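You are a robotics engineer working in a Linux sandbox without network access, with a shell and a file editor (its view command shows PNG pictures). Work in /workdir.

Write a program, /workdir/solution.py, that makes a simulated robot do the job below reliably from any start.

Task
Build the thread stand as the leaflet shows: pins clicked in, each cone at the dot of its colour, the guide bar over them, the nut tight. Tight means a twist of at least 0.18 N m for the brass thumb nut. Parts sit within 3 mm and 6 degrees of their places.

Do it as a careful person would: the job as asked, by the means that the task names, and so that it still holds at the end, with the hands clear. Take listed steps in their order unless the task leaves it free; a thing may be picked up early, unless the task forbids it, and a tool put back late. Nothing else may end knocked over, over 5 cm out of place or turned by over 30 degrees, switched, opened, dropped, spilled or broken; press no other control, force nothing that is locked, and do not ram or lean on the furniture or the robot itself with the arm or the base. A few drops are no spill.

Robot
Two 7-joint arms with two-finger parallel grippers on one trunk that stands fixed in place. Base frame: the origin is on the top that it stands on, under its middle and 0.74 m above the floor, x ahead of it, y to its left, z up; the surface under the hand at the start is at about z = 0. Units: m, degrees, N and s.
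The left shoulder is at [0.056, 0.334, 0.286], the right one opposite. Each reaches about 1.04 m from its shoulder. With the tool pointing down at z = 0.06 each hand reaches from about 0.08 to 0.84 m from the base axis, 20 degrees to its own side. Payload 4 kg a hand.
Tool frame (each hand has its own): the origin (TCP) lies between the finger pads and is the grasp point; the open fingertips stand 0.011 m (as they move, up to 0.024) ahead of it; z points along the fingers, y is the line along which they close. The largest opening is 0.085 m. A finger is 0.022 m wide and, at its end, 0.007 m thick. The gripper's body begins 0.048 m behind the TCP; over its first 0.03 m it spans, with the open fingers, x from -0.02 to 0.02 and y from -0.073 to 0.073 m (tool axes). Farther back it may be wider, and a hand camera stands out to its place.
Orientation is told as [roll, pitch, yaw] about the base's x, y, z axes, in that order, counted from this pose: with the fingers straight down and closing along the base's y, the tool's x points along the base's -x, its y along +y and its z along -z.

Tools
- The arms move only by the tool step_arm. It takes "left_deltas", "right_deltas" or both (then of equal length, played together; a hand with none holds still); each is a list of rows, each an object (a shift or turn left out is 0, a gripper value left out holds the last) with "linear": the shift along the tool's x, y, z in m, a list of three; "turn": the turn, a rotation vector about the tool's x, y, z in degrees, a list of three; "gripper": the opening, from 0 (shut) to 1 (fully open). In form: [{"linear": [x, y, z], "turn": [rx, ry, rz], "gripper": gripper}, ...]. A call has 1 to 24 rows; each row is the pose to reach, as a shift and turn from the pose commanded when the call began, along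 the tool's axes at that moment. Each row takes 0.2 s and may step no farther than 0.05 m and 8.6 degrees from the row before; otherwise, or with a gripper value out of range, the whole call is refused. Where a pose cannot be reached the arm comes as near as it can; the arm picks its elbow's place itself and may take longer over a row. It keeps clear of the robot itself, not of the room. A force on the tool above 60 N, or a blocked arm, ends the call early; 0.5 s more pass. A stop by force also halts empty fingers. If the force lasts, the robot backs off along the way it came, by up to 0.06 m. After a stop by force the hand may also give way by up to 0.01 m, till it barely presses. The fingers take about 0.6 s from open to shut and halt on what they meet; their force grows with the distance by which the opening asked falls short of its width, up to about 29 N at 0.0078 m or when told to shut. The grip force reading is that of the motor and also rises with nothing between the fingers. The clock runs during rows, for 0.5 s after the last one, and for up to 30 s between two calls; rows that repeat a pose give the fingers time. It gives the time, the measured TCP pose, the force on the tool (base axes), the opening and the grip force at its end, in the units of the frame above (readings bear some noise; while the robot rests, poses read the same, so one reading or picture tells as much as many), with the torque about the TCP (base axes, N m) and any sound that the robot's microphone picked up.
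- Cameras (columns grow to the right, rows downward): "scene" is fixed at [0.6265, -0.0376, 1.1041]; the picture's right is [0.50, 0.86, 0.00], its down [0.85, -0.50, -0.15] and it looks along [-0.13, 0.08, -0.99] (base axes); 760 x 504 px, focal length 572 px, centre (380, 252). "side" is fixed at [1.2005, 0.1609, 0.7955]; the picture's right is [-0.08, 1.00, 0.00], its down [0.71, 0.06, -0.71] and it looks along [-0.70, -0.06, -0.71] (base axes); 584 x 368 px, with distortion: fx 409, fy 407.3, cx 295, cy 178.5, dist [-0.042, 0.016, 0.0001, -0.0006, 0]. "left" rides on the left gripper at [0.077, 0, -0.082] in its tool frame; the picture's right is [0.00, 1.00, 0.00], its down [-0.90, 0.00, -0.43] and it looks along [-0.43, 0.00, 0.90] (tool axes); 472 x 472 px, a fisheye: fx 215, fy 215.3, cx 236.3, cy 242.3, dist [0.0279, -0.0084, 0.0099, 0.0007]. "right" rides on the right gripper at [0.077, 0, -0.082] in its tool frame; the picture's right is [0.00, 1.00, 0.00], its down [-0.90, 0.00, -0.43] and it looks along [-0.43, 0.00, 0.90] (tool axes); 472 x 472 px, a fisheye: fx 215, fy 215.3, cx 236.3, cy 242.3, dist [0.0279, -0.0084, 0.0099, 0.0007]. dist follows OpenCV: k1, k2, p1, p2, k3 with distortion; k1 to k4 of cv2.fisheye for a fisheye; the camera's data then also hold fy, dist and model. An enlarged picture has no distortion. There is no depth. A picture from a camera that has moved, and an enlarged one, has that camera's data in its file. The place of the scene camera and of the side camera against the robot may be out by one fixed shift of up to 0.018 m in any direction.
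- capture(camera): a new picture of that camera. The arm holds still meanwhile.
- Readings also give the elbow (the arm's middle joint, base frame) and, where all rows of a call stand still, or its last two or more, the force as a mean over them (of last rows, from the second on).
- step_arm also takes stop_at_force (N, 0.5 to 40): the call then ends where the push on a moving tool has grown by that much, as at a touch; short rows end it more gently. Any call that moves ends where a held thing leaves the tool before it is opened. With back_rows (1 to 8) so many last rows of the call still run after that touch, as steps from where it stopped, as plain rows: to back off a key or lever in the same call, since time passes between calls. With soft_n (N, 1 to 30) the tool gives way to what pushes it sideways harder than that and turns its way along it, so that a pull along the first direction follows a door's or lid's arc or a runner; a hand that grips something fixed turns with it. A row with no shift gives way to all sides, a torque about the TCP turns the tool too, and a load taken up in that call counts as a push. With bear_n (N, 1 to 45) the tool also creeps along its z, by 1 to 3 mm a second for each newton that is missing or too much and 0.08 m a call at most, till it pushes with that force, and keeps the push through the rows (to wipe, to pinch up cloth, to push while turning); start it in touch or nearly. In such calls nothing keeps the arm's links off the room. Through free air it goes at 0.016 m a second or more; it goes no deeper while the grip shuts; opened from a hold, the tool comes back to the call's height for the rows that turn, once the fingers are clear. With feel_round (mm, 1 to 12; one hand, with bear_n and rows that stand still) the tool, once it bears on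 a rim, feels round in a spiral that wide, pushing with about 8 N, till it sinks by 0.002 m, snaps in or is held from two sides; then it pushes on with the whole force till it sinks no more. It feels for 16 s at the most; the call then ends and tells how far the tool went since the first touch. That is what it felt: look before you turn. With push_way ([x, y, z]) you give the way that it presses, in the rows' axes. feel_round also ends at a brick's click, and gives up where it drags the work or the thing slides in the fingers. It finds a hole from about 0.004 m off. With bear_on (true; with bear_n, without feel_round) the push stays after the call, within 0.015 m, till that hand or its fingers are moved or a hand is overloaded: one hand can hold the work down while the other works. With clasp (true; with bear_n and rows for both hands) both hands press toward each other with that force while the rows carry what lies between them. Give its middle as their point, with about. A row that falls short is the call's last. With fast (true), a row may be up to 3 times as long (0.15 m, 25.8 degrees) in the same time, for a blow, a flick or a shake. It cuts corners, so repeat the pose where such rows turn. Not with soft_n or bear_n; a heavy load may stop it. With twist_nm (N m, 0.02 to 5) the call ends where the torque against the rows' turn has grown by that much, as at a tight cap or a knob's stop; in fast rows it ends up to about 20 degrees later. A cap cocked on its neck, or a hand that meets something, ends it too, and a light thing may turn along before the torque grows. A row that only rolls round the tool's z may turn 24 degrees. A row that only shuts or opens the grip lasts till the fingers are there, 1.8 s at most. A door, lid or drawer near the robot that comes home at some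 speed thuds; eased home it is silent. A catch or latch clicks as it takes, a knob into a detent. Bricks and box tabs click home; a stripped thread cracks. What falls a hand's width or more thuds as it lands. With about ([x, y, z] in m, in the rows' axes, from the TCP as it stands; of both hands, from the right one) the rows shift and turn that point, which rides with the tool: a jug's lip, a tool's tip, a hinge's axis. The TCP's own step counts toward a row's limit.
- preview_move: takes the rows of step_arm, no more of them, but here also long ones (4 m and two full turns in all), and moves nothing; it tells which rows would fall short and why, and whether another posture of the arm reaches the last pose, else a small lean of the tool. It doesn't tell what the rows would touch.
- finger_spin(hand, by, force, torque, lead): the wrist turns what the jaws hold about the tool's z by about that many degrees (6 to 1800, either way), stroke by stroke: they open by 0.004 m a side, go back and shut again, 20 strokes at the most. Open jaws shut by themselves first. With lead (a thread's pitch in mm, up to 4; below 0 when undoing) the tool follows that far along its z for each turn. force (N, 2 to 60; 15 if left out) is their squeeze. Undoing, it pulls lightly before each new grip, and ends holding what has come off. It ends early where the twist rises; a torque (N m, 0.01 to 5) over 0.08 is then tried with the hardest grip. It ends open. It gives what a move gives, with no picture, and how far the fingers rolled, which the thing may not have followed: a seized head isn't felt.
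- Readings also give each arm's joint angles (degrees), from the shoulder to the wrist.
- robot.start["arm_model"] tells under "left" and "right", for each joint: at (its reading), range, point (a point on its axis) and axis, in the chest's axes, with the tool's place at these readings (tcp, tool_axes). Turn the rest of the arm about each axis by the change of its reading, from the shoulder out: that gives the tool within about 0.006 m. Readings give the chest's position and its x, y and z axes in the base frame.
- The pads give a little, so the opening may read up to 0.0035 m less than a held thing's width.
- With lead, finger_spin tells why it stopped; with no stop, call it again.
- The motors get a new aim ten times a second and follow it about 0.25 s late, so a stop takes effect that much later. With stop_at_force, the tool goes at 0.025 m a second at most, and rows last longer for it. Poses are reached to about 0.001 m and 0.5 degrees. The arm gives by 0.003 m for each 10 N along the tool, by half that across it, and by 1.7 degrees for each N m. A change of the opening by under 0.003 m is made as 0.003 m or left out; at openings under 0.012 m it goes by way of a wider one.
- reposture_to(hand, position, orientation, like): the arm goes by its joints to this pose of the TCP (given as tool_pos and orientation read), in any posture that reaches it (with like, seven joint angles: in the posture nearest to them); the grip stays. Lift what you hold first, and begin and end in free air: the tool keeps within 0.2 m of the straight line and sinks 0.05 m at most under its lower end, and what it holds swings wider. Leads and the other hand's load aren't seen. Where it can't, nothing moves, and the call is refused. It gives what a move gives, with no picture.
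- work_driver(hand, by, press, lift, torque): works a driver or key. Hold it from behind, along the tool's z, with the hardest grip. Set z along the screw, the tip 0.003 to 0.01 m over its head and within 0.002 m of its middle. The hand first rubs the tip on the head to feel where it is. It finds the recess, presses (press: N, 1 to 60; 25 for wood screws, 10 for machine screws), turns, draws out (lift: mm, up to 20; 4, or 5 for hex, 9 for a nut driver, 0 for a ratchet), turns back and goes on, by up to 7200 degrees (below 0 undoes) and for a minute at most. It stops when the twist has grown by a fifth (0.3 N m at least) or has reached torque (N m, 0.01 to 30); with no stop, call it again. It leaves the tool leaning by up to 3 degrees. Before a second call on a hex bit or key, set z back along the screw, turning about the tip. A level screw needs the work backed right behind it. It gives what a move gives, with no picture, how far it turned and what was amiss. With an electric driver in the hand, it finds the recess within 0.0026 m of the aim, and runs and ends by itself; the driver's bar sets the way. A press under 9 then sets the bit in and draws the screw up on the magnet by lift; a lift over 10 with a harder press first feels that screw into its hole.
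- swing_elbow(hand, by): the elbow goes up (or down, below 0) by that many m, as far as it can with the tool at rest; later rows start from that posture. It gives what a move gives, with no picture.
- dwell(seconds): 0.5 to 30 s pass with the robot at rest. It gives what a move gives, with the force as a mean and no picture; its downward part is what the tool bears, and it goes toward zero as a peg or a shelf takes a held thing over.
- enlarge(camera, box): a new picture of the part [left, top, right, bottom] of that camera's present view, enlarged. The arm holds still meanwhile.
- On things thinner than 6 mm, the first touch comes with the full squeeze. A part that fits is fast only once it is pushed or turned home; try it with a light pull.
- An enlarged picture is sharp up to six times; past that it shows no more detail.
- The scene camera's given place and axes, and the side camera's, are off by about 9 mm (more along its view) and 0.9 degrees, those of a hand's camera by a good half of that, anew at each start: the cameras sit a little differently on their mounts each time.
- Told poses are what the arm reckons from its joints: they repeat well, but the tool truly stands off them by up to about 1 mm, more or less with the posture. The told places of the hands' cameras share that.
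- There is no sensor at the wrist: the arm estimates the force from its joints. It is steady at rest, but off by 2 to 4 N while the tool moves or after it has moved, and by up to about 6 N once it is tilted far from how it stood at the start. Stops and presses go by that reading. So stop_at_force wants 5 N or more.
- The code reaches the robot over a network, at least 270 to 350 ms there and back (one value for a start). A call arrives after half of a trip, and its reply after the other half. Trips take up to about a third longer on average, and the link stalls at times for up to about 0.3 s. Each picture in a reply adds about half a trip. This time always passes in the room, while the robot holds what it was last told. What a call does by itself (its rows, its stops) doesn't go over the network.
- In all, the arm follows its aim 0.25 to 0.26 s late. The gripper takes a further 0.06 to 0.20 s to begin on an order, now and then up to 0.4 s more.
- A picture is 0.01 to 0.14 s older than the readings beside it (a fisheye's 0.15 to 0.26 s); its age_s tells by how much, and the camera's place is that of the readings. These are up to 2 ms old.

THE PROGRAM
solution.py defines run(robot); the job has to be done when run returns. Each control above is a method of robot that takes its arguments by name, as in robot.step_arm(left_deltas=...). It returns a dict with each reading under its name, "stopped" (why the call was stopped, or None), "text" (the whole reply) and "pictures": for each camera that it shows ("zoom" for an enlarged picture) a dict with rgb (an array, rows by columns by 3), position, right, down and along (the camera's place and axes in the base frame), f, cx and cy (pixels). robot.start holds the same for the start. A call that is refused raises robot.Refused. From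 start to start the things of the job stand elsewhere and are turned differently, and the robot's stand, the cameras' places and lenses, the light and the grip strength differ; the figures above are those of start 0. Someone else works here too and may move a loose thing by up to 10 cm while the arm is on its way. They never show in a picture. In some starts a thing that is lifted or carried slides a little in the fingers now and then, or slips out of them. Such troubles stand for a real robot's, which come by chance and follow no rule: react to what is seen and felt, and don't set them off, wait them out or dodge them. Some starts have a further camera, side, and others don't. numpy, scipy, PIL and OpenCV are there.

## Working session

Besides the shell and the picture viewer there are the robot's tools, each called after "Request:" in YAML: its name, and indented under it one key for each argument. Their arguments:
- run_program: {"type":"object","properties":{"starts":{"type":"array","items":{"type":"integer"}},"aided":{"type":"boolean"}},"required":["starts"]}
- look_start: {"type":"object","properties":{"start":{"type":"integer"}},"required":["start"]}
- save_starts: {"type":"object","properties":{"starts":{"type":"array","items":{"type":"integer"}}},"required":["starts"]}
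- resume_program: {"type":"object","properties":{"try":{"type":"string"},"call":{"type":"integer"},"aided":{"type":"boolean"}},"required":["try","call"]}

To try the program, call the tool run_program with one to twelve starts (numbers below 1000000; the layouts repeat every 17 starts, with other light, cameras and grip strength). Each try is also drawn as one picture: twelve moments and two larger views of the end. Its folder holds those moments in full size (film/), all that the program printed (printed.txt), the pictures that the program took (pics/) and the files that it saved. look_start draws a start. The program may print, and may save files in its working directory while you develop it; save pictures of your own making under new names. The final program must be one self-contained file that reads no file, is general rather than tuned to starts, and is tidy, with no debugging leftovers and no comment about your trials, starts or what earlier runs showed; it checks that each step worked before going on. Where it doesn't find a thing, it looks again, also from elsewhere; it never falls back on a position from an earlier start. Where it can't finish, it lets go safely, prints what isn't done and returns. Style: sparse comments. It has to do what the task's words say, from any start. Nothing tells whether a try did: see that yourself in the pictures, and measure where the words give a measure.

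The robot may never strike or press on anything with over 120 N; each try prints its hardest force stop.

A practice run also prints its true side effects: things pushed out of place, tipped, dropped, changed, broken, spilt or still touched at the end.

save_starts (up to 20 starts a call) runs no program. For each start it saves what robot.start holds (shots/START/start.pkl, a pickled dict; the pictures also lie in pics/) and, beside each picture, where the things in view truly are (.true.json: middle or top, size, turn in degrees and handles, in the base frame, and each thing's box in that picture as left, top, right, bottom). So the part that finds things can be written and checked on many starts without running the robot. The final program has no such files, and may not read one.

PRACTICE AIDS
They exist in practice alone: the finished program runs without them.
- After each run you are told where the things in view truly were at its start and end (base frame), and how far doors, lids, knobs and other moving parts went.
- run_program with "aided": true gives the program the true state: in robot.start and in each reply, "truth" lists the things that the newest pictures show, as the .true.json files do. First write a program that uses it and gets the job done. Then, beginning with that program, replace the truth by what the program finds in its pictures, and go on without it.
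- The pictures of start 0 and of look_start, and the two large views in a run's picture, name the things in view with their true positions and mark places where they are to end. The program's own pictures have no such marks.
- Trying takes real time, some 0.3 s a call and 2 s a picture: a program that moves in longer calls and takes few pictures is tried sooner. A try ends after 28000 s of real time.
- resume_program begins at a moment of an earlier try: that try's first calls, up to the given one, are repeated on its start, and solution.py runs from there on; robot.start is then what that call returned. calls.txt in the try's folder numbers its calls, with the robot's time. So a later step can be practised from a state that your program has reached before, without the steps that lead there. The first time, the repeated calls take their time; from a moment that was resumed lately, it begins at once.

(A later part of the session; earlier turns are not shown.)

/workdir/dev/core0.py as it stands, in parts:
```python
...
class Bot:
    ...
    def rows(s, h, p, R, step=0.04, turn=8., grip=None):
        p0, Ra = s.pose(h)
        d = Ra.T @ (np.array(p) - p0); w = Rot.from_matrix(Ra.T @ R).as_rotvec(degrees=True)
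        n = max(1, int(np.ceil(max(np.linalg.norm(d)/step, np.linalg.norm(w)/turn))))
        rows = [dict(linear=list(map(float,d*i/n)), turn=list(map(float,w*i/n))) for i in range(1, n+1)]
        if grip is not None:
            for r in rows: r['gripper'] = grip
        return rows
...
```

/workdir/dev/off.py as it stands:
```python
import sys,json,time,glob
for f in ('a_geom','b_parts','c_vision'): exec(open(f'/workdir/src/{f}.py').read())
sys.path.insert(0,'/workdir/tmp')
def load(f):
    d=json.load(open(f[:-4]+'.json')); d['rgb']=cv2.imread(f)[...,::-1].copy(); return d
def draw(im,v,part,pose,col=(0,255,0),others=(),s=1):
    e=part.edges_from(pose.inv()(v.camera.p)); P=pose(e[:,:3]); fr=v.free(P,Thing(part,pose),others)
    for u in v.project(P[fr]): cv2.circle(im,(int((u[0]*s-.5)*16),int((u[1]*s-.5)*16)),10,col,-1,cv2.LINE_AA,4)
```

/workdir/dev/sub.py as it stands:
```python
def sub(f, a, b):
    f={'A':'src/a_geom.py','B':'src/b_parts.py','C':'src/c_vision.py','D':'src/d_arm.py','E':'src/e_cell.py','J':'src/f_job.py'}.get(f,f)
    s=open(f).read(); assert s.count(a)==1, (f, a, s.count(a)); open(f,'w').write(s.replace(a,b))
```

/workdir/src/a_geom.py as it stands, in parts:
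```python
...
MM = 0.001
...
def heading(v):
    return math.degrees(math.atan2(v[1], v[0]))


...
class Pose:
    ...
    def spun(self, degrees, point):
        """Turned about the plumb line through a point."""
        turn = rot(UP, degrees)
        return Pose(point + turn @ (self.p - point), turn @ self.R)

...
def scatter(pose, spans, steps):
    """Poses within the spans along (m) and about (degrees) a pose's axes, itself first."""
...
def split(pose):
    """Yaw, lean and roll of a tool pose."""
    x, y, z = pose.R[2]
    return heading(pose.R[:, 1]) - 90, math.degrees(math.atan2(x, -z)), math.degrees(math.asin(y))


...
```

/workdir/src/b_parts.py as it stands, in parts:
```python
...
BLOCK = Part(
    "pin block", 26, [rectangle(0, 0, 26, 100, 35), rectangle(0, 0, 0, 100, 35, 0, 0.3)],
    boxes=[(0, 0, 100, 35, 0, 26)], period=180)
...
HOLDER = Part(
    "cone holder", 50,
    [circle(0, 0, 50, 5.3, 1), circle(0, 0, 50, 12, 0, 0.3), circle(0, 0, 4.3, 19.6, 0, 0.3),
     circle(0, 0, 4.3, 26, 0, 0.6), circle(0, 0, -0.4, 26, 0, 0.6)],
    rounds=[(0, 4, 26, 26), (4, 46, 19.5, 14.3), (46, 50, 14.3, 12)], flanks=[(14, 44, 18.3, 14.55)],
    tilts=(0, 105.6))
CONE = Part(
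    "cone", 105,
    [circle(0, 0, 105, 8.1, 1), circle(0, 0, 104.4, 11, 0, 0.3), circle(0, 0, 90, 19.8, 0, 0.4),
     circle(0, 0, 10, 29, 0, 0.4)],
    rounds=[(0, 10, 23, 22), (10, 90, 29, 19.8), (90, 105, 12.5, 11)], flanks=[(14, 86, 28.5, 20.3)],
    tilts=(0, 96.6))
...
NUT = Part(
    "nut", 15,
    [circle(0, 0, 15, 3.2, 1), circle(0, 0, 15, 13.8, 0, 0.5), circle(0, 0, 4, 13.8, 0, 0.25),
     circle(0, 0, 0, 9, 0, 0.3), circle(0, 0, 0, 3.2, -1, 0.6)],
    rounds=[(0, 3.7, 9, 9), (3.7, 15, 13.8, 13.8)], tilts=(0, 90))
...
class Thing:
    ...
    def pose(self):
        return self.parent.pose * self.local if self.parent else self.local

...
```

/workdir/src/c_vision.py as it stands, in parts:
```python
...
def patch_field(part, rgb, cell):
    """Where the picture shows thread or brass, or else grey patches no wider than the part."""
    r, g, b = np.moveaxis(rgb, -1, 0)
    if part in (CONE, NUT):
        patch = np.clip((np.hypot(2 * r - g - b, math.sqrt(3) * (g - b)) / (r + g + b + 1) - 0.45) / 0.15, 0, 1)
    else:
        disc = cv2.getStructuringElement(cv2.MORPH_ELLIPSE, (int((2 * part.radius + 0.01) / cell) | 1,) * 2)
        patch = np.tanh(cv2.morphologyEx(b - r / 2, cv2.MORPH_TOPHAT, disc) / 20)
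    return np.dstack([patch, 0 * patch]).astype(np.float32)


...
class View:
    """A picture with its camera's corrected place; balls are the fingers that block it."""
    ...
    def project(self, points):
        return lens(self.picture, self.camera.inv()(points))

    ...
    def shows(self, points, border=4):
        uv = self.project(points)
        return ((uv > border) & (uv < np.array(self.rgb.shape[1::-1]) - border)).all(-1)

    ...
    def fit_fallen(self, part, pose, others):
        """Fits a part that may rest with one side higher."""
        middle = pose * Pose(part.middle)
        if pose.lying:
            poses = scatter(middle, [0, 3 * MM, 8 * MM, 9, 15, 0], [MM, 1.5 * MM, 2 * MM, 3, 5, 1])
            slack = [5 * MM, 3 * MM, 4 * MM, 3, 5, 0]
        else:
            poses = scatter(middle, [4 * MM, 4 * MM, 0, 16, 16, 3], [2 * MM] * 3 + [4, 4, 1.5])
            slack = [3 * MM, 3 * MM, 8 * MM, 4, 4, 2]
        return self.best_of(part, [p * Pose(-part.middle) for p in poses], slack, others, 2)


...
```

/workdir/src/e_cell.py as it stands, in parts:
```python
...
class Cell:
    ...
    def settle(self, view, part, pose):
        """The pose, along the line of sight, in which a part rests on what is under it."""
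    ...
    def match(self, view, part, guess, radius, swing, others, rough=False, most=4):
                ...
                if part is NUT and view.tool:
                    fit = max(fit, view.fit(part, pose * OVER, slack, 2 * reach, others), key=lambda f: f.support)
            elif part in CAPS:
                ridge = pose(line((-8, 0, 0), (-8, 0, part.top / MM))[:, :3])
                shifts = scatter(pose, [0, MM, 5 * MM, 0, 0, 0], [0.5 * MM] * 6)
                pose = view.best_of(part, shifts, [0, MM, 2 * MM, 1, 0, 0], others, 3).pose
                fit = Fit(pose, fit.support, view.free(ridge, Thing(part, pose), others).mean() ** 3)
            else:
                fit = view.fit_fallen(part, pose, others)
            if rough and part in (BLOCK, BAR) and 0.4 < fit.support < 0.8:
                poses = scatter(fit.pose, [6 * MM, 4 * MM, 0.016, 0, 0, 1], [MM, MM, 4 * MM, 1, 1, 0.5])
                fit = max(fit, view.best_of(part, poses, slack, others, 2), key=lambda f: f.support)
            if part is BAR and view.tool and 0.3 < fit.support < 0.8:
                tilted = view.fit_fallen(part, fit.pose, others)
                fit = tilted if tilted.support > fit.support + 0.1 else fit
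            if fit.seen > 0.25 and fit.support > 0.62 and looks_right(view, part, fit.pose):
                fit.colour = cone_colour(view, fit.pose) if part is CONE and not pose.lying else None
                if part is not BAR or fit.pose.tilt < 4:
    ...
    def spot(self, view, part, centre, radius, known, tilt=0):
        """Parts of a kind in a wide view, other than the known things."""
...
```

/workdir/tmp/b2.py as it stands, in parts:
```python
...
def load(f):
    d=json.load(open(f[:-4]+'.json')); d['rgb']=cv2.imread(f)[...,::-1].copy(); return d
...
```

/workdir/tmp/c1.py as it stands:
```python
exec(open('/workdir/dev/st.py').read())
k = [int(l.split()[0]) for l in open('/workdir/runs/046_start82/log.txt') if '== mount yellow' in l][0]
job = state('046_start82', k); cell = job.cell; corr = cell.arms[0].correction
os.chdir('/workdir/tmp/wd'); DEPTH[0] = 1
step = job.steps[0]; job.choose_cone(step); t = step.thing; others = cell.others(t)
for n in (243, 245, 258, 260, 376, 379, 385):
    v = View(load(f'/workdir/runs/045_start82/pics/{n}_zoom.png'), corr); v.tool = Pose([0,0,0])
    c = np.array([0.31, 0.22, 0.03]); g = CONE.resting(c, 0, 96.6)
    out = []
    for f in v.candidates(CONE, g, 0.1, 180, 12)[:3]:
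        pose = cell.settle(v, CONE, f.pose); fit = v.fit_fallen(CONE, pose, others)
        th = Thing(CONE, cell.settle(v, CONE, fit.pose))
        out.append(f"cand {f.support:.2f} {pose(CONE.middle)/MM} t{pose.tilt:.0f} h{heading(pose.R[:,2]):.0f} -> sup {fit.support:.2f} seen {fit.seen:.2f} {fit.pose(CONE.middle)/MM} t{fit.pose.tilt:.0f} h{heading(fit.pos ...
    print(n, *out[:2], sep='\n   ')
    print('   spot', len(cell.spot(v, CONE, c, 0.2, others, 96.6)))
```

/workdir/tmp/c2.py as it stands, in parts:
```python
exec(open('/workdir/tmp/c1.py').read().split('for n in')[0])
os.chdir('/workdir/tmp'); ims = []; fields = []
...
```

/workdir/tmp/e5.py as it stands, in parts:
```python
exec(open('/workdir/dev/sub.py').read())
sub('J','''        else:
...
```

```bash
cd /workdir && cat > tmp/c3.py <<'EOF'
exec(open('/workdir/tmp/c1.py').read().split('for n in')[0])
os.chdir('/workdir/tmp'); rows=[[],[],[],[]]
for n in (243, 245, 260, 376):
    v = View(load(f'/workdir/runs/045_start82/pics/{n}_zoom.png'), corr)
    c = np.array([0.29, 0.238, 0.038]); u = v.project(c[None])[0].astype(int)
    crop = lambda im: cv2.resize(cv2.copyMakeBorder(im, 90, 90, 90, 90, 0)[u[1]:u[1]+180, u[0]:u[0]+180], (260, 260), interpolation=cv2.INTER_CUBIC)
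    r, g, b = np.moveaxis(v.rgb, -1, 0)
    sat = np.hypot(2*r-g-b, math.sqrt(3)*(g-b))/(r+g+b+1)
    hue = np.degrees(np.arctan2(math.sqrt(3)*(g-b), 2*r-g-b))
    G = lambda a: np.repeat(np.clip(a,0,255).astype(np.uint8)[...,None],3,2)
    rows[0].append(crop(v.rgb[...,::-1].astype(np.uint8)))
    rows[1].append(crop(G(sat*300)))
    rows[2].append(crop(G(hue*4)))
    rows[3].append(crop(G((g-b)/(r+g+b+1)*1000)))
    for dx in range(-30, 31, 6):
        print(n, dx, v.rgb[u[1], u[0]+dx].round(), sat[u[1], u[0]+dx].round(2), hue[u[1], u[0]+dx].round()) if n in (243,) else 0
cv2.imwrite('m.jpg', np.vstack([np.hstack(r) for r in rows]))
EOF
python3 tmp/c3.py
```

```text
243 -30 [233. 204.  78.] 0.55 50.0
243 -24 [224. 191.  64.] 0.61 49.0
243 -18 [227. 197.  71.] 0.58 50.0
243 -12 [231. 202.  75.] 0.56 50.0
243 -6 [234. 210.  88.] 0.51 51.0
243 0 [228. 197.  72.] 0.57 49.0
243 6 [231. 208.  84.] 0.52 51.0
243 12 [232. 214.  94.] 0.48 53.0
243 18 [227. 197.  73.] 0.57 50.0
243 24 [229. 205.  82.] 0.53 51.0
243 30 [231. 209.  89.] 0.5 52.0
```

View /workdir/tmp/m.jpg

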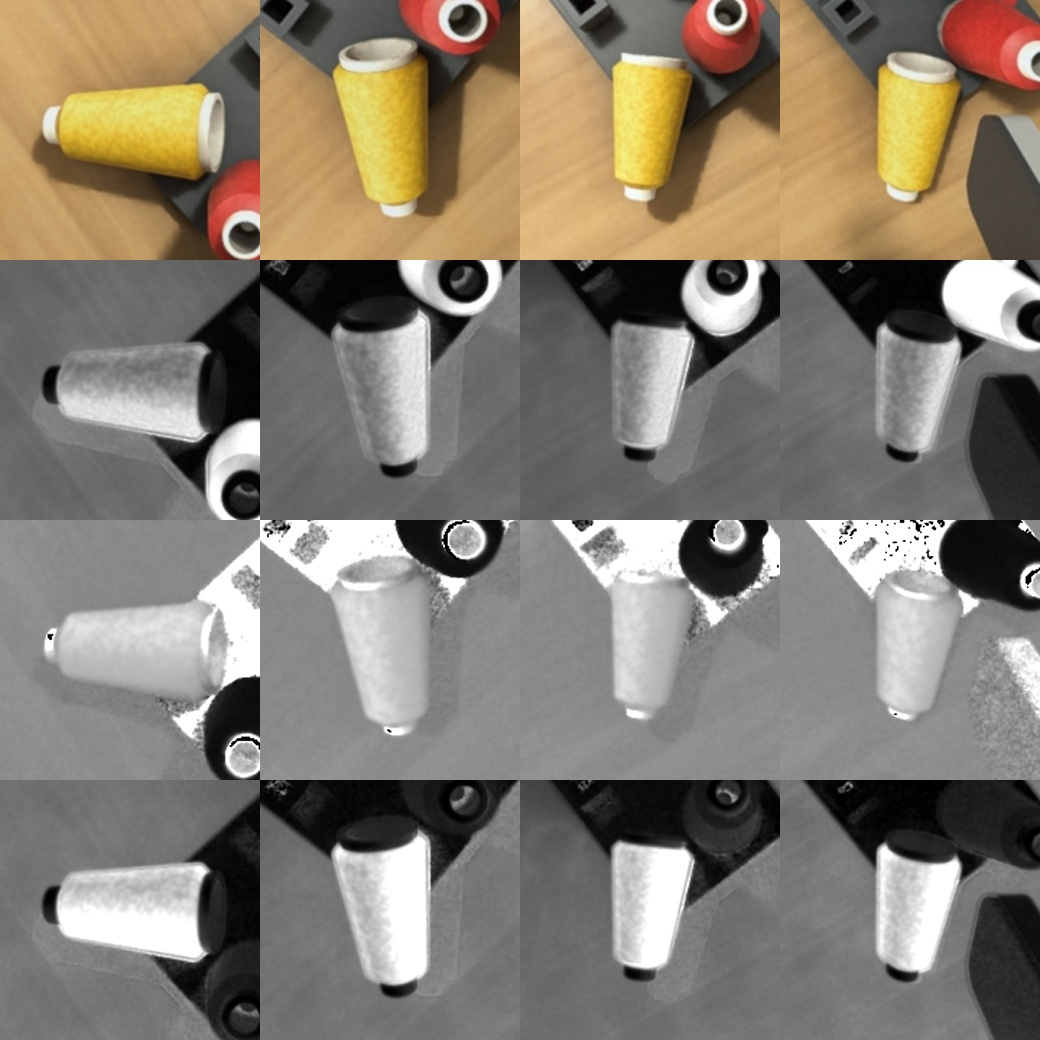

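```bash
cd /workdir && cat > tmp/c4.py <<'EOF'
import glob, cv2, numpy as np, math, json
out=[]
for d in sorted(glob.glob('runs/03[89]_start*')+glob.glob('runs/045_start*')):
    fs = sorted(glob.glob(d+'/pics/*_zoom.png'))[12:200:9]
    S=[];Y=[];YY=[]
    for f in fs:
        rgb = cv2.GaussianBlur(cv2.imread(f)[...,::-1].astype(np.float32),(0,0),1.5)
        r,g,b = np.moveaxis(rgb,-1,0)
        sat = np.hypot(2*r-g-b, math.sqrt(3)*(g-b))/(r+g+b+1)
        hue = np.degrees(np.arctan2(math.sqrt(3)*(g-b), 2*r-g-b))
        y = (g-b)/(r+g+b+1)
        wood = (hue>20)&(hue<42)&(sat>0.2)&(sat<0.55)&(r>50)
        yel = (hue>45)&(hue<60)&(sat>0.42)&(r>80)
        S.append(sat[wood][::20]);Y.append(y[wood][::20]);YY.append(y[yel])
    if not S: continue
    S=np.concatenate(S);Y=np.concatenate(Y);YY=np.concatenate(YY)
    print(d[-12:], 'wood sat',np.percentile(S,[50,99]).round(2),'y',np.percentile(Y,[50,99]).round(3),'yellow y',np.percentile(YY,[5,25,50]).round(3) if len(YY) else '')
EOF
python3 tmp/c4.py
```

```text
/038_start57 wood sat [0.31 0.45] y [0.088 0.116] yellow y [0.185 0.194 0.204]
/038_start58 wood sat [0.36 0.51] y [0.111 0.183] yellow y [0.199 0.232 0.246]
/038_start59 wood sat [0.43 0.53] y [0.111 0.138] yellow y 
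/038_start60 wood sat [0.34 0.47] y [0.097 0.126] yellow y [0.188 0.2   0.212]
/038_start61 wood sat [0.32 0.45] y [0.097 0.124] yellow y [0.194 0.207 0.242]
/038_start62 wood sat [0.34 0.5 ] y [0.099 0.131] yellow y [0.193 0.219 0.235]
/038_start63 wood sat [0.31 0.47] y [0.093 0.126] yellow y [0.191 0.207 0.22 ]
/038_start64 wood sat [0.32 0.47] y [0.091 0.133] yellow y [0.192 0.219 0.234]
/038_start65 wood sat [0.35 0.51] y [0.093 0.123] yellow y [0.187 0.202 0.219]
/038_start66 wood sat [0.3  0.47] y [0.083 0.148] yellow y [0.185 0.212 0.247]
/038_start67 wood sat [0.34 0.53] y [0.097 0.173] yellow y [0.199 0.223 0.238]
/038_start68 wood sat [0.38 0.52] y [0.114 0.145] yellow y [0.188 0.216 0.231]
/039_start69 wood sat [0.32 0.45] y [0.084 0.12 ] yellow y [0.185 0.195 0.201]
/039_start70 wood sat [0.32 0.48] y [0.096 0.166] yellow y [0.193 0.226 0.236]
/039_start71 wood sat [0.38 0.49] y [0.106 0.131] yellow y [0.241 0.247 0.253]
/039_start72 wood sat [0.32 0.47] y [0.093 0.137] yellow y [0.194 0.21  0.219]
/039_start73 wood sat [0.33 0.49] y [0.101 0.176] yellow y [0.206 0.232 0.251]
/039_start74 wood sat [0.28 0.44] y [0.076 0.113] yellow y [0.198 0.214 0.224]
/039_start75 wood sat [0.32 0.48] y [0.097 0.128] yellow y [0.191 0.203 0.218]
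/039_start76 wood sat [0.32 0.47] y [0.101 0.13 ] yellow y [0.195 0.212 0.229]
/039_start77 wood sat [0.33 0.49] y [0.084 0.125] yellow y [0.183 0.195 0.206]
/039_start78 wood sat [0.36 0.51] y [0.097 0.169] yellow y [0.191 0.213 0.224]
/039_start79 wood sat [0.34 0.5 ] y [0.096 0.133] yellow y [0.191 0.212 0.227]
/039_start80 wood sat [0.37 0.5 ] y [0.107 0.137] yellow y [0.196 0.207 0.223]
/045_start81 wood sat [0.38 0.49] y [0.112 0.142] yellow y [0.236 0.274 0.296]
/045_start82 wood sat [0.36 0.49] y [0.116 0.16 ] yellow y [0.198 0.216 0.23 ]
/045_start83 wood sat [0.3  0.47] y [0.095 0.132] yellow y [0.207 0.226 0.245]
/045_start84 wood sat [0.32 0.5 ] y [0.089 0.161] yellow y [0.195 0.211 0.224]
/045_start85 wood sat [0.41 0.51] y [0.115 0.138] yellow y [0.185 0.19  0.194]
/045_start86 wood sat [0.34 0.48] y [0.104 0.138] yellow y [0.205 0.226 0.245]
/045_start87 wood sat [0.31 0.45] y [0.089 0.121] yellow y [0.199 0.216 0.227]
/045_start88 wood sat [0.36 0.49] y [0.098 0.136] yellow y [0.193 0.208 0.22 ]
/045_start89 wood sat [0.31 0.47] y [0.087 0.155] yellow y [0.186 0.199 0.21 ]
/045_start90 wood sat [0.3  0.46] y [0.095 0.163] yellow y [0.198 0.221 0.242]
/045_start91 wood sat [0.38 0.53] y [0.108 0.172] yellow y [0.187 0.218 0.237]
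/045_start92 wood sat [0.34 0.5 ] y [0.103 0.178] yellow y [0.204 0.228 0.238]
```

```bash
cd /workdir && python3 - <<'EOF'
exec(open('dev/sub.py').read())
sub('C', """        patch = np.clip((np.hypot(2 * r - g - b, math.sqrt(3) * (g - b)) / (r + g + b + 1) - 0.45) / 0.15, 0, 1)
""", """        vivid = np.maximum(np.hypot(2 * r - g - b, math.sqrt(3) * (g - b)), 3 * (g - b)) / (r + g + b + 1)
        patch = np.clip((vivid - 0.45) / 0.15, 0, 1)
""")
EOF
python3 tmp/c1.py; ls tmp/*.py dev/
```

```text
243
   cand 0.73 [290.06 243.78  42.67] t115 h100 -> sup 0.85 seen 0.53 [292.33 235.99  44.99] t99 h100 wood True taken False
   cand 0.50 [238.43 158.14  43.97] t97 h169 -> sup 0.20 seen 0.41 [246.58 156.12  45.08] t101 h172 wood True taken True
   spot 1
245
   cand 0.70 [287.16 233.49  43.98] t97 h-100 -> sup 0.58 seen 0.70 [291.64 232.7   43.19] t102 h-95 wood True taken False
   cand 0.50 [241.69 166.71  43.96] t97 h147 -> sup 0.47 seen 0.43 [232.56 168.66  44.01] t111 h154 wood True taken True
   spot 0
258
   cand 0.71 [297.21 236.46  42.86] t83 h-64 -> sup 0.34 seen 0.83 [295.15 233.08  40.22] t100 h-74 wood True taken False
   cand 0.62 [242.52 163.84  43.97] t97 h152 -> sup 0.49 seen 0.28 [239.72 168.73  43.55] t112 h143 wood True taken True
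   spot 0
260
   cand 0.81 [291.03 240.24  43.52] t107 h100 -> sup 0.78 seen 0.53 [292.09 236.91  44.47] t98 h100 wood True taken False
   cand 0.44 [277.46 143.77  43.98] t97 h-36 -> sup 0.18 seen 0.35 [272.35 143.98  43.59] t107 h-46 wood True taken True
   spot 1
376
   cand 0.71 [297.21 236.43  42.64] t77 h-61 -> sup 0.33 seen 0.90 [299.19 228.92  45.61] t70 h-68 wood True taken False
   cand 0.62 [242.86 164.09  43.97] t97 h152 -> sup 0.64 seen 0.32 [240.56 169.22  42.81] t113 h152 wood True taken True
   spot 0
379
   cand 0.80 [291.01 240.26  43.52] t107 h100 -> sup 0.78 seen 0.53 [291.73 238.09  44.4 ] t104 h99 wood True taken False
   cand 0.43 [275.73 141.96  43.98] t97 h-42 -> sup 0.21 seen 0.38 [269.52 148.46  44.23] t102 h-44 wood True taken True
   spot 1
385
   cand 0.58 [287.19 234.68  43.98] t97 h-97 -> sup 0.26 seen 0.51 [290.97 242.13  44.39] t93 h-97 wood True taken False
   cand 0.43 [265.   155.25  43.98] t97 h-125 -> sup 0.28 seen 0.23 [269.43 161.54  44.  ] t93 h-124 wood True taken True
   spot 0
tmp/b1.py
tmp/b2.py
tmp/ba.py
tmp/ba2.py
tmp/blk.py
tmp/c1.py
tmp/c2.py
tmp/c3.py
tmp/c4.py
tmp/cand.py
tmp/cand2.py
tmp/creep.py
tmp/det.py
tmp/e1.py
tmp/e2.py
tmp/e3.py
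tmp/e4.py
tmp/e5.py
tmp/h1.py
tmp/hl.py
tmp/hold.py
tmp/hold2.py
tmp/lie.py
tmp/m.py
tmp/mc.py
tmp/n1.py
tmp/n2.py
tmp/n3.py
tmp/n4.py
tmp/res.py
tmp/s1.py
tmp/s19.py
tmp/s2.py
tmp/s3.py
tmp/s4.py
tmp/s5.py
tmp/surv.py
tmp/surv2.py
tmp/t1.py
tmp/t2.py
tmp/t3.py
tmp/t4.py
tmp/t5.py
tmp/t6.py
tmp/tab.py
tmp/tk.py
tmp/wb.py

dev/:
core0.py
core1.py
data.py
debug.py
leaf.py
lg.sh
margins.py
mk.sh
mont.py
off.py
pk.py
res.sh
sm.sh
st.py
sub.py
vis0.py
x1.py
x10.py
x2.py
x3.py
x4.py
x5.py
x6.py
x7.py
x8.py
x9.py
```

```bash
cd /workdir && python3 - <<'EOF'
exec(open('dev/sub.py').read())
sub('E', """                fit = view.fit_fallen(part, pose, others)
            if rough and part in (BLOCK""", """                ways = [self.settle(view, part, pose.spun(turn, pose(part.middle))) for turn in (0, 180)[:1 + rough]]
                fit = max((view.fit_fallen(part, way, others) for way in ways), key=lambda f: f.support)
            if rough and part in (BLOCK""")
EOF
time python3 tmp/c1.py | grep spot; cat tmp/lie.py | head -40; grep -l "lying\|Trouble" runs/0[2-4]*/printed.txt | wc -l
```

```text
   spot 1
   spot 0
   spot 0
   spot 1
   spot 0
   spot 1
   spot 0
exec(open('/workdir/dev/data.py').read())
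END={'024_start1':[(CONE,.509,.041,0),(HOLDER,.639,.178,0),(MAST,.555,.297,0),(PIN,.511,.111,0),(PIN,.372,.187,.02)],
     '024_start6':[(CONE,.434,.29,0),(HOLDER,.391,.033,0),(MAST,.663,.4,0),(PIN,.712,.325,0),(PIN,.452,.171,.02)]}
parts=[globals()[n] for n in sys.argv[1].split(',')]; ims=[]
for run,things in END.items():
    log,V=run_views(run); cs=sorted(V)[-12:]
    for c in [cs[i] for i in eval(sys.argv[2])]:
        v=mkview(V[c]); scene=V[c][2]=='scene'
        d=v.camera.R[:,2]; centre=v.camera.p-d*(v.camera.p[2]-0.03)/d[2]
        for part in parts:
            T=[np.array([x,y,z+0.01]) for p,x,y,z in things if p is part]; T=[t for t in T if v.shows(t[None],10)[0]]
            t0=time.process_time()
            fits=v.find(part,part.resting(centre,0,[t for t in part.tilts if t][int(sys.argv[3]) if len(sys.argv)>3 else 0]),0.3 if scene else 0.26,most=6,fallen=True)
            out=[]
            for f in fits:
                m=f.pose(part.middle); e=min([np.linalg.norm((m-t)[:2]) for t in T] or [9])
                out.append(f"{'*' if e<(0.045 if scene else 0.015) else ''}{f.support:.2f}/{f.seen:.2f}"+(f"(z{m[2]/MM:.0f},t{f.pose.tilt:.0f})" if e<(0.045 if scene else 0.015) and len(out)<2 else ''))
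            print(run[-1],c,V[c][2][0],part.name[:6],len(T),*out[:5],f'{time.process_time()-t0:.0f}s')
            if fits:
                im=v.picture['rgb'][...,::-1].copy(); draw(im,v,part,fits[0].pose); cv2.imwrite(f'tmp/l_{run[-1]}_{c}_{part.name[:6].strip()}.png',im)
62
real	0m28.907s
user	0m23.605s
sys	0m1.225s
```

```bash
cd /workdir && cat src/b_parts.py
```

```text
# Shapes of the parts, given in mm with z up from the part's foot. An edge is a row of
# point, tangent, polarity (+1: darker inside, -1: brighter inside, 0: either) and weight.

def circle(x, y, z, r, polarity=0, weight=1.0):
    a = np.linspace(0, 2 * np.pi, int(np.clip(5 * r, 20, 56)), endpoint=False)
    c, s, o = np.cos(a), np.sin(a), np.ones_like(a)
    return np.c_[(x + r * c) * MM, (y + r * s) * MM, z * MM * o, -s, c, 0 * o, polarity * o, weight * o]


def line(a, b, polarity=0, weight=1.0, count=None):
    a, b = np.array(a, float), np.array(b, float)
    count = count or int(np.clip(np.linalg.norm(b - a) / 5, 7, 36))
    t = np.linspace(0.15, 0.85, count)[:, None] if count <= 8 else (np.arange(count)[:, None] + 0.5) / count
    return np.c_[(a + (b - a) * t) * MM, np.tile([*unit(b - a), polarity, weight], (count, 1))]


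def outline(corners, z, polarity=0, weight=1.0):
    return np.vstack([line((*a, z), (*b, z), polarity, weight) for a, b in zip(corners, corners[1:] + corners[:1])])


def rectangle(x, y, z, hx, hy, polarity=0, weight=1.0):
    return outline([(x - hx, y - hy), (x + hx, y - hy), (x + hx, y + hy), (x - hx, y + hy)], z, polarity, weight)


class Part:
    """boxes: (x, y, half x, half y, z0, z1); rounds and flanks: (z0, z1, r0, r1) about the z axis;
    period: the turn after which it looks the same; tilts: those at which it comes to rest when dropped."""

    def __init__(self, name, top, edges, boxes=(), rounds=(), flanks=(), period=0, tilts=(0,)):
        self.name, self.top, self.period, self.tilts = name, top * MM, period, tilts
        self.edges = np.vstack(edges)
        self.boxes, self.rounds, self.flanks = (np.array(s, float) * MM for s in (boxes, rounds, flanks))
        self.radius = np.linalg.norm(self.edges[:, :2], axis=1).max()
        balls = []
        for z0, z1, r0, r1 in self.rounds:
            for t, a in itertools.product(np.linspace(0, 1, 2 + int((z1 - z0) / 0.02)), np.arange(8) * np.pi / 4):
                r = r0 + (r1 - r0) * t
                balls.append((r * math.cos(a), r * math.sin(a), z0 + (z1 - z0) * t, 0))
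            balls.append((0, 0, z0, 0))
        for x, y, hx, hy, z0, z1 in self.boxes:
            spans = ((x - hx, x + hx), (y - hy, y + hy), (z0, z1), (0, 0))
            balls += itertools.product(*({*np.linspace(a, b, 2 + int((b - a) / 0.02))} for a, b in spans))
        self.balls = np.array(balls)
        self.middle = (self.balls.min(0) + self.balls.max(0))[:3] / 2
        spans = [*self.rounds, *((z0, z1, hx, hx) for _, _, hx, _, z0, z1 in self.boxes)]
        self.keel = np.vstack([np.linspace((r0, 0, z0), (r1, 0, z1), 2 + int((z1 - z0) / (2 * MM)))
                               for z0, z1, r0, r1 in spans])

    def resting(self, place, level=0.0, tilt=0.0):
        """Its pose on a level top, with its middle over a place."""
        pose = Pose([0, 0, 0], rot((0, 1, 0), tilt))
        return pose.moved([*(place[:2] - pose(self.middle)[:2]), level - pose(self.balls[:, :3])[:, 2].min()])

    def distance(self, points):
        x, y, z = np.moveaxis(points, -1, 0)
        nearest = np.full(x.shape, 9.0)
        gaps = [(abs(x - cx) - hx, abs(y - cy) - hy, abs(z - (z0 + z1) / 2) - (z1 - z0) / 2)
                for cx, cy, hx, hy, z0, z1 in self.boxes]
        gaps += [(np.hypot(x, y) - np.interp(z, (z0, z1), (r0, r1)), abs(z - (z0 + z1) / 2) - (z1 - z0) / 2)
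                 for z0, z1, r0, r1 in self.rounds]
        for gap in map(np.array, gaps):
            outside = np.sqrt((np.maximum(gap, 0) ** 2).sum(0))
            nearest = np.minimum(nearest, outside + np.minimum(gap.max(0), 0))
        return nearest

    def edges_from(self, eye):
        """The fixed edges and the outlines of the round flanks as seen from a point."""
        edges = [self.edges]
        for z0, z1, r0, r1 in self.flanks:
            cosine = (r0 + (r1 - r0) / (z1 - z0) * (eye[2] - z0)) / max(np.hypot(*eye[:2]), 1e-6)
            if abs(cosine) < 0.8:
                for a in math.atan2(eye[1], eye[0]) + math.acos(cosine) * np.array([1, -1]):
                    c, s = math.cos(a), math.sin(a)
                    ends = np.array([[r0 * c, r0 * s, z0], [r1 * c, r1 * s, z1]]) / MM
                    edges.append(line(*ends, weight=min(1, 1.8 * np.hypot(*unit(eye)[:2])), count=18))
        return np.vstack(edges)


PLATE_TOP = 20 * MM
HOLES = [np.array([x, 0.0, 20.0]) * MM for x in (-78, 0, 78)]
DOTS = [np.array([x, -37.4, 20.3]) * MM for x in (-78, 0, 78)]
SOCKET = np.array([0.0, 65.0, 48.0]) * MM
PIN_SEATS = [np.array([x, 0.0, 6.0]) * MM for x in (-75, -28, 19)]
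MAST_SEAT = np.array([72.0, 0.0, 4.0]) * MM
SHOULDER = 225 * MM
REST_TOP = 14 * MM

BASE = Part(
    "base", 20,
    [circle(x, 0, 20, 5.2, 1) for x in (-78, 0, 78)] + [circle(x, -37.4, 20.3, 6) for x in (-78, 0, 78)]
    + [rectangle(0, 65, 48, 7.2, 7.2, 1), rectangle(0, 19.3, 20, 118, 67, 0, 0.15),
       rectangle(0, 19.3, 0, 118, 67, 0, 0.05)],
    boxes=[(0, 19.3, 118, 67, 0, 20), (0, 65, 13.7, 13.7, 20, 48)], period=360)
BLOCK = Part(
    "pin block", 26, [rectangle(0, 0, 26, 100, 35), rectangle(0, 0, 0, 100, 35, 0, 0.3)],
    boxes=[(0, 0, 100, 35, 0, 26)], period=180)
BORES = {BASE: [(hole, 14 * MM) for hole in HOLES] + [(SOCKET, 28 * MM)],
         BLOCK: [([x, y, BLOCK.top], BLOCK.top - z) for x, y, z in (*PIN_SEATS, MAST_SEAT)]}
PIN = Part(
    "pin", 90, [circle(0, 0, 90, 4), circle(0, 0, 89, 5), circle(0, 0, 1, 5)],
    rounds=[(0, 89, 5, 5), (89, 90, 5, 4)], flanks=[(2, 86, 5, 5)], tilts=(0, 90))
HOLDER = Part(
    "cone holder", 50,
    [circle(0, 0, 50, 5.3, 1), circle(0, 0, 50, 12, 0, 0.3), circle(0, 0, 4.3, 19.6, 0, 0.3),
     circle(0, 0, 4.3, 26, 0, 0.6), circle(0, 0, -0.4, 26, 0, 0.6)],
    rounds=[(0, 4, 26, 26), (4, 46, 19.5, 14.3), (46, 50, 14.3, 12)], flanks=[(14, 44, 18.3, 14.55)],
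    tilts=(0, 105.6))
CONE = Part(
    "cone", 105,
    [circle(0, 0, 105, 8.1, 1), circle(0, 0, 104.4, 11, 0, 0.3), circle(0, 0, 90, 19.8, 0, 0.4),
     circle(0, 0, 10, 29, 0, 0.4)],
    rounds=[(0, 10, 23, 22), (10, 90, 29, 19.8), (90, 105, 12.5, 11)], flanks=[(14, 86, 28.5, 20.3)],
    tilts=(0, 96.6))
MAST = Part(
    "mast", 225,
    [rectangle(0, 0, 225, 7, 7), rectangle(0, 0, 1, 7, 7), circle(0, 0, 245, 1.8, 0, 0.3)]
    + [line((x, y, 2), (x, y, 222)) for x in (-7, 7) for y in (-7, 7)],
    boxes=[(0, 0, 7, 7, 0, 225), (0, 0, 4.5, 4.5, 225, 234)], rounds=[(234, 245, 3, 3)], flanks=[(235, 243, 3, 3)],
    period=90, tilts=(0, 90))
STUD = Part(
    "stud", 245, [circle(0, 0, 245, 1.8), circle(0, 0, 243.8, 3, 0, 0.5), circle(0, 0, 234.3, 3, 0, 0.5)],
    rounds=[(234, 243.8, 3, 3), (243.8, 245, 3, 1.8)], flanks=[(235, 243, 3, 3)])
BAR = Part(
    "guide bar", 10,
    [circle(x, -65, 10.3, r, p) for x in (-78, 0, 78) for r, p in ((5.2, -1), (2.5, 1))]
    + [rectangle(0, 0, 10, 4.7, 4.7, 0, 0.3),
       outline([(-88, -72), (88, -72), (88, -58), (12, -58), (12, 12), (-12, 12), (-12, -58), (-88, -58)], 10, 0, 0.3)],
    boxes=[(0, -65, 88, 7, 0, 10), (0, -23, 12, 35, 0, 10)], period=360)
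NUT = Part(
    "nut", 15,
    [circle(0, 0, 15, 3.2, 1), circle(0, 0, 15, 13.8, 0, 0.5), circle(0, 0, 4, 13.8, 0, 0.25),
     circle(0, 0, 0, 9, 0, 0.3), circle(0, 0, 0, 3.2, -1, 0.6)],
    rounds=[(0, 3.7, 9, 9), (3.7, 15, 13.8, 13.8)], tilts=(0, 90))
OVER = Pose([0, 0, NUT.top], rot((1, 0, 0), 180))  # turns the nut over in its place

# The flanks of a standing rod mirror the ground, so from afar only its cap tells.
CAPS = {
    PIN: Part("pin", 90, [circle(0, 0, 90, 4.15)], rounds=[(80, 89, 5, 5)]),
    MAST: Part("mast", 225, [rectangle(0, 0, 225, 7, 7)], boxes=[(0, 0, 7, 7, 215, 225), (0, 0, 4.5, 4.5, 225, 234)],
               rounds=[(234, 245, 3, 3)])}


class Thing:
    """A part at a place: loose, or fixed to the thing or hand that carries it."""

    def __init__(self, part, pose, parent=None, colour=None):
        self.part, self.local, self.parent, self.colour = part, pose, parent, colour
        self.lost = False

    @property
    def pose(self):
        return self.parent.pose * self.local if self.parent else self.local

    def put(self, pose, parent=None, lost=False):
        self.parent, self.lost = parent, lost
        self.local = parent.pose.inv() * pose if parent else pose

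    @property
    def middle(self):
        return self.pose(self.part.middle)

    @property
    def points(self):
        return self.pose(self.part.balls[:, :3])

    def stands_in(self, part):
        return getattr(self.parent, "part", None) is part

    def distance(self, points):
        return self.part.distance(self.pose.inv()(points))

    def __str__(self):
        return f"{self.colour} {self.part.name}" if self.colour else self.part.name


def shiftings(pose, across, along):
    """A pose shifted by up to so many mm across and along its z."""
    return scatter(pose, [across * MM, across * MM, along * MM, 0, 0, 0], [MM] * 6)


def leanings(part, pose, most=4.5):
    """The poses that a rod can take in a loose hole."""
    return scatter(pose, [0, 0, 0, most, most, 0], [math.degrees(0.7 * MM / part.top)] * 6)


def fingertip(opening):
    """How far the fingertips stand ahead of the TCP."""
    return 0.011 + math.sqrt(0.05715 ** 2 - (opening / 2 - 0.0057) ** 2) - 0.0437


def hand_balls(opening):
    """The hand as balls (x, y, z, radius) in the tool frame; the pads come first."""
    y, tip = opening / 2 / MM, fingertip(opening) / MM
    pads = [(x, y + 3.7, tip - z, 3.7) for x in (-7.5, 0, 7.5) for z in (3.5, 11, 18.5, 26, 33.5)]
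    side = [(x, y + 9, tip - z, 5.5) for x in (-6, 6) for z in (11, 20, 29)]
    for t in np.linspace(0, 1, 5):
        side += [(x, y + 22 + (38 - y) * t, (tip - 43) * (1 - t) - 82 * t, 9.5) for x in (-6, 6)]
        side += [(x, y + 10 + (3 - y) * t, (tip - 43) * (1 - t) - 76 * t, 9) for x in (-11, 11)]
    side += [(0, 14, -65, 20), (0, 34, -76, 18), (0, 14, -100, 27), (-41, 7, -88, 14), (-41, 7, -103, 14),
             (62, 32, -146, 18), (62, 10, -146, 18)]
    middle = [(0, 0, -z, r) for z, r in ((120, 39), (150, 39), (185, 40), (225, 44), (270, 48), (310, 50))]
    middle += [(73, 0, -95, 17), (87, 0, -92, 17), (50, 0, -110, 12)]
    mirror = np.array([1, -1, 1, 1])
    return np.vstack([pads, pads * mirror, side, side * mirror, middle]) * MM
```

```bash
cd /workdir && python3 - <<'EOF'
exec(open('dev/sub.py').read())
sub('C', """scatter(middle, [0, 3 * MM, 8 * MM, 9, 15, 0], [MM, 1.5 * MM, 2 * MM, 3, 5, 1])""", """scatter(middle, [0, 6 * MM, 8 * MM, 21, 15, 0], [MM, 1.5 * MM, 2 * MM, 3, 5, 1])""")
EOF
time python3 tmp/c1.py | grep -v "taken True"
```

```text
243
   cand 0.73 [290.06 243.78  42.67] t115 h100 -> sup 0.85 seen 0.53 [292.33 235.99  44.99] t99 h100 wood True taken False
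   spot 1
245
   cand 0.70 [287.16 233.49  43.98] t97 h-100 -> sup 0.58 seen 0.67 [291.66 232.64  43.23] t102 h-95 wood True taken False
   spot 1
258
   cand 0.71 [297.21 236.46  42.86] t83 h-64 -> sup 0.40 seen 0.83 [292.86 232.39  42.64] t99 h-82 wood True taken False
   spot 1
260
   cand 0.81 [291.03 240.24  43.52] t107 h100 -> sup 0.78 seen 0.53 [292.09 236.91  44.47] t98 h100 wood True taken False
   spot 1
376
   cand 0.71 [297.21 236.43  42.64] t77 h-61 -> sup 0.33 seen 0.83 [293.36 231.16  40.82] t93 h-81 wood True taken False
   spot 1
379
   cand 0.80 [291.01 240.26  43.52] t107 h100 -> sup 0.78 seen 0.53 [291.73 238.09  44.4 ] t104 h99 wood True taken False
   spot 1
385
   cand 0.58 [287.19 234.68  43.98] t97 h-97 -> sup 0.41 seen 0.51 [292.74 229.71  44.03] t91 h-94 wood True taken False
   spot 1
real	0m46.935s
user	0m44.358s
sys	0m1.464s
```

```bash
cd /workdir && sed -n '/def run_views/,$p' dev/data.py; cat dev/debug.py | head -80; grep -c "seek" runs/0[3-4]*/log.txt 2>/dev/null | grep -v ":0"
```

```text
def run_views(run):
    """call number -> (picture file, correction)"""
    log=open(f'/workdir/runs/{run}/log.txt').read()
    cal=[(int(m[1]),np.r_[np.array(m[2].split(),float)*MM,np.radians(np.array(m[3].split(),float))]) for m in re.finditer(r'(\d+) \d+s +calibrated \[(.*?)\] \[(.*?)\]',log)]
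    nums=[int(re.findall(r'\d+',l)[0]) for l in open(f'/workdir/runs/{run}/calls.txt') if 'enlarge' in l]
    pics=sorted(glob.glob(f'/workdir/runs/{run}/pics/*_zoom.png'))
    moves=[(int(m[1]),m[2],Pose(eval(m[3]),Rotation.from_euler('xyz',eval(m[4]),degrees=True).as_matrix()@TOOL_DOWN),float(m[5])) for m in re.finditer(r'  c (\d+) \S+ (.) .*?(\[[-\d., e]+\]) (\[[-\d., e]+\]) F .*? o (\S+)',log)]
    out={}
    for n,p in zip(nums,pics):
        if json.load(open(p[:-4]+'.json'))['position'][2]>0.9: out[n]=(p,np.zeros(6),'scene',None,0); continue
        _,h,tool,o=[m for m in moves if m[0]<n][-1]
        out[n]=(p,cal[min(len(cal)-1,h=='r')][1],h,tool,o)
    return log,out
def truth(start):
    return json.load(open(f'/workdir/shots/{start}/pics/000_scene.true.json'))['things']
def mkview(entry):
    p,corr,c,tool,o=entry; balls=()
    if tool:
        balls=hand_balls(min(o,0.085)); balls=balls[balls[:,2]>-0.08]; balls[:,:3]=tool(balls[:,:3])
    v=View(load(p),corr,balls); v.tool=tool
    return v


# ---- development only ----
import json, time, traceback, sys, functools
np.set_printoptions(precision=2, suppress=True, linewidth=200)
LOG = open('log.txt', 'w', buffering=1)
CALLS = [0]; CELL = [None]; DEPTH = [0]
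def note(*what):
    print(CALLS[0], f"{CELL[0].reply['time_s']:.0f}s" if CELL[0] else '', *[round(float(w), 3) if isinstance(w, float) else w for w in what], file=LOG)
_call = Cell.call
TRUTH = {}
def call(self, name, **k):
    CALLS[0] += 1; CELL[0] = self
    r = _call(self, name, **k)
    if 'left_tool_pos' in r:
        h = k.get('hand') or ('left' if 'left_deltas' in k else 'right')
        ex = [l.replace('the force on the tool changed by as much as was asked', 'FORCE')[:130].split('; the commanded')[0] for l in r['text'].split('\n') if not l.startswith(('time_s', 'left_', 'right_', 'chest', 'truth')) and 'joints allow' not in l]
        print('  c', CALLS[0], name[:9], h[0], len(k.get(h + '_deltas', [])), {a: b for a, b in k.items() if 'deltas' not in a and a not in ('hand', 'like', 'position', 'orientation', 'push_way')} or '',
              r[h + '_tool_pos'], r[h + '_orientation'], 'F', r[h + '_contact_force'], 'Tz', r[h + '_ft_torque'][2], 'o', r[h + '_opening'], round(r[h + '_finger_force']),
              'q', *[round(q) for q in r[h + '_joint angles']], ex or '', file=LOG)
    return r
Cell.call = call
def show(view, things, name, others=()):
    im = np.ascontiguousarray(view.picture['rgb'][..., ::-1]).copy()
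    for part, pose in things:
        e = part.edges_from(pose.inv()(view.camera.p)); P = pose(e[:, :3]); fr = view.free(P, Thing(part, pose), others)
        for u in view.project(P[fr]): cv2.circle(im, (int((u[0] - .5) * 16), int((u[1] - .5) * 16)), 9, (0, 255, 0), -1, cv2.LINE_AA, 4)
    cv2.imwrite(f'v{CALLS[0]:03d}_{name}.jpg', im)
def _vision(name):
    f = getattr(View, name)
    def g(self, part, first, *a, **k):
        DEPTH[0] += 1
        try: r = f(self, part, first, *a, **k)
        finally: DEPTH[0] -= 1
        if not DEPTH[0]:
            who = sys._getframe(1).f_code.co_name
            if who in ('<genexpr>', 'support'): who = 'gen'
            fits = r if isinstance(r, list) else [r]
            was = first[0] if isinstance(first, list) else first
            for x in fits[:1 if who != 'spot' else 4]:
                d = (x.pose.p - was.p) / MM if isinstance(was, Pose) else x.pose.p / MM if who == 'spot' else (x.pose.p - np.array(was)) / MM
                note('   ', who, name, part.name, d, turn_of(x.pose.R @ was.R.T) if isinstance(was, Pose) else round(x.pose.yaw, 1), 'sup', round(x.support, 2), 'seen', round(x.seen, 2))
            if not fits: note('   ', who, name, part.name, 'nothing')
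            if who != 'gen': show(self, [(part, x.pose) for x in fits[:1]], who + '_' + name[:3] + '_' + part.name[:4])
        return r
    setattr(View, name, g)
for _n in ('fit', 'best_of'): _vision(_n)
_match = Cell.match
def match(self, view, part, guess, *a, **k):
    DEPTH[0] += 1
    try: r = _match(self, view, part, guess, *a, **k)
    finally: DEPTH[0] -= 1
    who = sys._getframe(1).f_code.co_name
    for x in r[:1 if who != 'spot' else 4]:
        note('   ', who, part.name, x.pose.p / MM if who == 'spot' else (x.pose.p - guess.p) / MM, 'tilt', round(x.pose.tilt), 'dz', round((x.seen_at.p[2] - x.pose.p[2]) / MM, 1), 'sup', round(float(x.support), 2), 'seen', round(float(x.seen), 2), x.colour or '')
    if not r: note('   ', who, part.name, 'lying' if guess.lying else '', 'nothing')
    if who != 'spot' or (view.tool and r): show(view, [(part, x.pose) for x in r[:1 if who != 'spot' else 4]], who + '_' + part.name[:4] + 'L' * guess.lying)
    return r
Cell.match = match
def _step(cls, name):
    f = getattr(cls, name)
    def g(self, *a, **k):
        what = [str(x) if isinstance(x, Step) else str(x) if isinstance(x, Thing) else x.hand if isinstance(x, Arm) else '' for x in a]
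        if name in ('mount', 'seek', 'shove', 'click', 'recover', 'calibrate', 'put_down', 'leave'): note('==' if name == 'mount' else '->', name, *what)
        try: r = f(self, *a, **k)
        except Trouble as t:
            if not getattr(t, 'told', 0): note('!! TROUBLE in', name, t); t.told = 1
            raise
        if name == 'plan' and not r[0]: note('  no plan')
        elif name == 'plan': note('  plan', r[0].hand, np.round(split(a[0].thing.pose * r[1])), 'hold', np.round(split(r[1])), r[1].p / MM, a[0].thing.pose.p / MM)
        if name == 'gauge' and r > 0.003: note('  SLID', r / MM)
        if name == 'twist': note('  twist', r)
        if name == 'seen_in_seat' and a[0].thing.part is BAR:
            true = self.cell.base.pose * Pose(SOCKET + UP * (SHOULDER - WAYS[MAST].entry))
            note('  errors', (true.inv()(a[0].thing.pose(BAR.middle / 2)) - BAR.middle / 2) / MM, wrap(a[0].thing.pose.yaw - true.yaw))
        if name == 'seen_in_seat' and a[0].thing.part is NUT: note('  nut height', (a[0].thing.pose.p[2] - a[0].seat.p[2]) / MM)
        if name == 'seen_in_seat' and not r: note('  UNSEEN')
        if name == 'enter': note('  entered', (a[0].thing.pose.p - a[0].seat.p) / MM, round(a[0].thing.pose.tilt, 1), 'F', self.arm.reading('contact_force'))
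        if name == 'calibrate': note('  calibrated', a[0].correction[:3] / MM, np.degrees(a[0].correction[3:]), self.base.pose.p / MM, self.base.pose.yaw, set(self.dot_votes))
        if name in ('survey', 'seek'):
runs/030_start32/log.txt:1
runs/031_start1/log.txt:7
runs/031_start12/log.txt:6
runs/031_start27/log.txt:7
runs/031_start3/log.txt:2
runs/031_start6/log.txt:9
runs/031_start8/log.txt:12
runs/032_start38/log.txt:2
runs/032_start39/log.txt:1
runs/032_start40/log.txt:1
runs/032_start44/log.txt:1
runs/033_start44/log.txt:3
runs/034_start44/log.txt:8
runs/035_start44/log.txt:3
runs/036_start48/log.txt:1
runs/036_start49/log.txt:6
runs/036_start50/log.txt:2
runs/036_start51/log.txt:1
runs/036_start53/log.txt:1
runs/036_start54/log.txt:1
runs/036_start55/log.txt:1
runs/036_start56/log.txt:7
runs/038_start57/log.txt:1
runs/038_start59/log.txt:1
runs/038_start61/log.txt:1
runs/038_start62/log.txt:2
runs/038_start68/log.txt:2
runs/039_start72/log.txt:2
runs/039_start74/log.txt:1
runs/039_start75/log.txt:1
runs/039_start76/log.txt:4
runs/039_start79/log.txt:1
runs/040_start72/log.txt:1
runs/041_start76/log.txt:2
runs/046_start82/log.txt:3
runs/046_start86/log.txt:2
runs/046_start88/log.txt:2
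runs/047_start86/log.txt:2
runs/048_start88/log.txt:4
```

```bash
cd /workdir && cat > tmp/c5.py <<'EOF'
import sys
exec(open('/workdir/tmp/c1.py').read().split('for n in')[0])
from multiprocessing import Pool
fs = [f for f in sorted(glob.glob('/workdir/runs/045_start82/pics/*_zoom.png')) if 243 <= int(f.split('/')[-1][:3]) <= 390]
def one(f):
    p = load(f)
    if p['position'][2] > 0.9 or p['f'] > 700: return None
    v = View(p, corr); v.tool = Pose([0,0,0])
    d = v.camera.R[:, 2]; c = v.camera.p - d * (v.camera.p[2] - 0.03) / d[2]
    out = []
    for part in (CONE, HOLDER, NUT):
        for th in cell.spot(v, part, c, 0.26, others, part.tilts[-1]):
            out.append(f"{part.name}{(th.middle / MM).round()} t{th.pose.tilt:.0f} h{heading(th.pose.R[:, 2]):.0f}")
    return f[-12:-9], round(p['f']), (c[:2] / MM).round(), 'shows' if v.shows(np.array([[.292, .236, .04]]), 30)[0] else '', out
with Pool(os.cpu_count()) as P:
    for r in P.imap(one, fs):
        if r: print(*r)
EOF
nproc; time python3 tmp/c5.py
```

```text
2
Still running in the background as job /tmp/bash_jobs.1000/beb4614fdf63 (pid 15712).
```

```bash
cat /tmp/bash_jobs.1000/beb4614fdf63/stdout; ps aux | grep c5 | head; 
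```

```text
2
agent    15746  0.0  0.0   4320  2628 ?        S    14:40   0:00 grep c5
```

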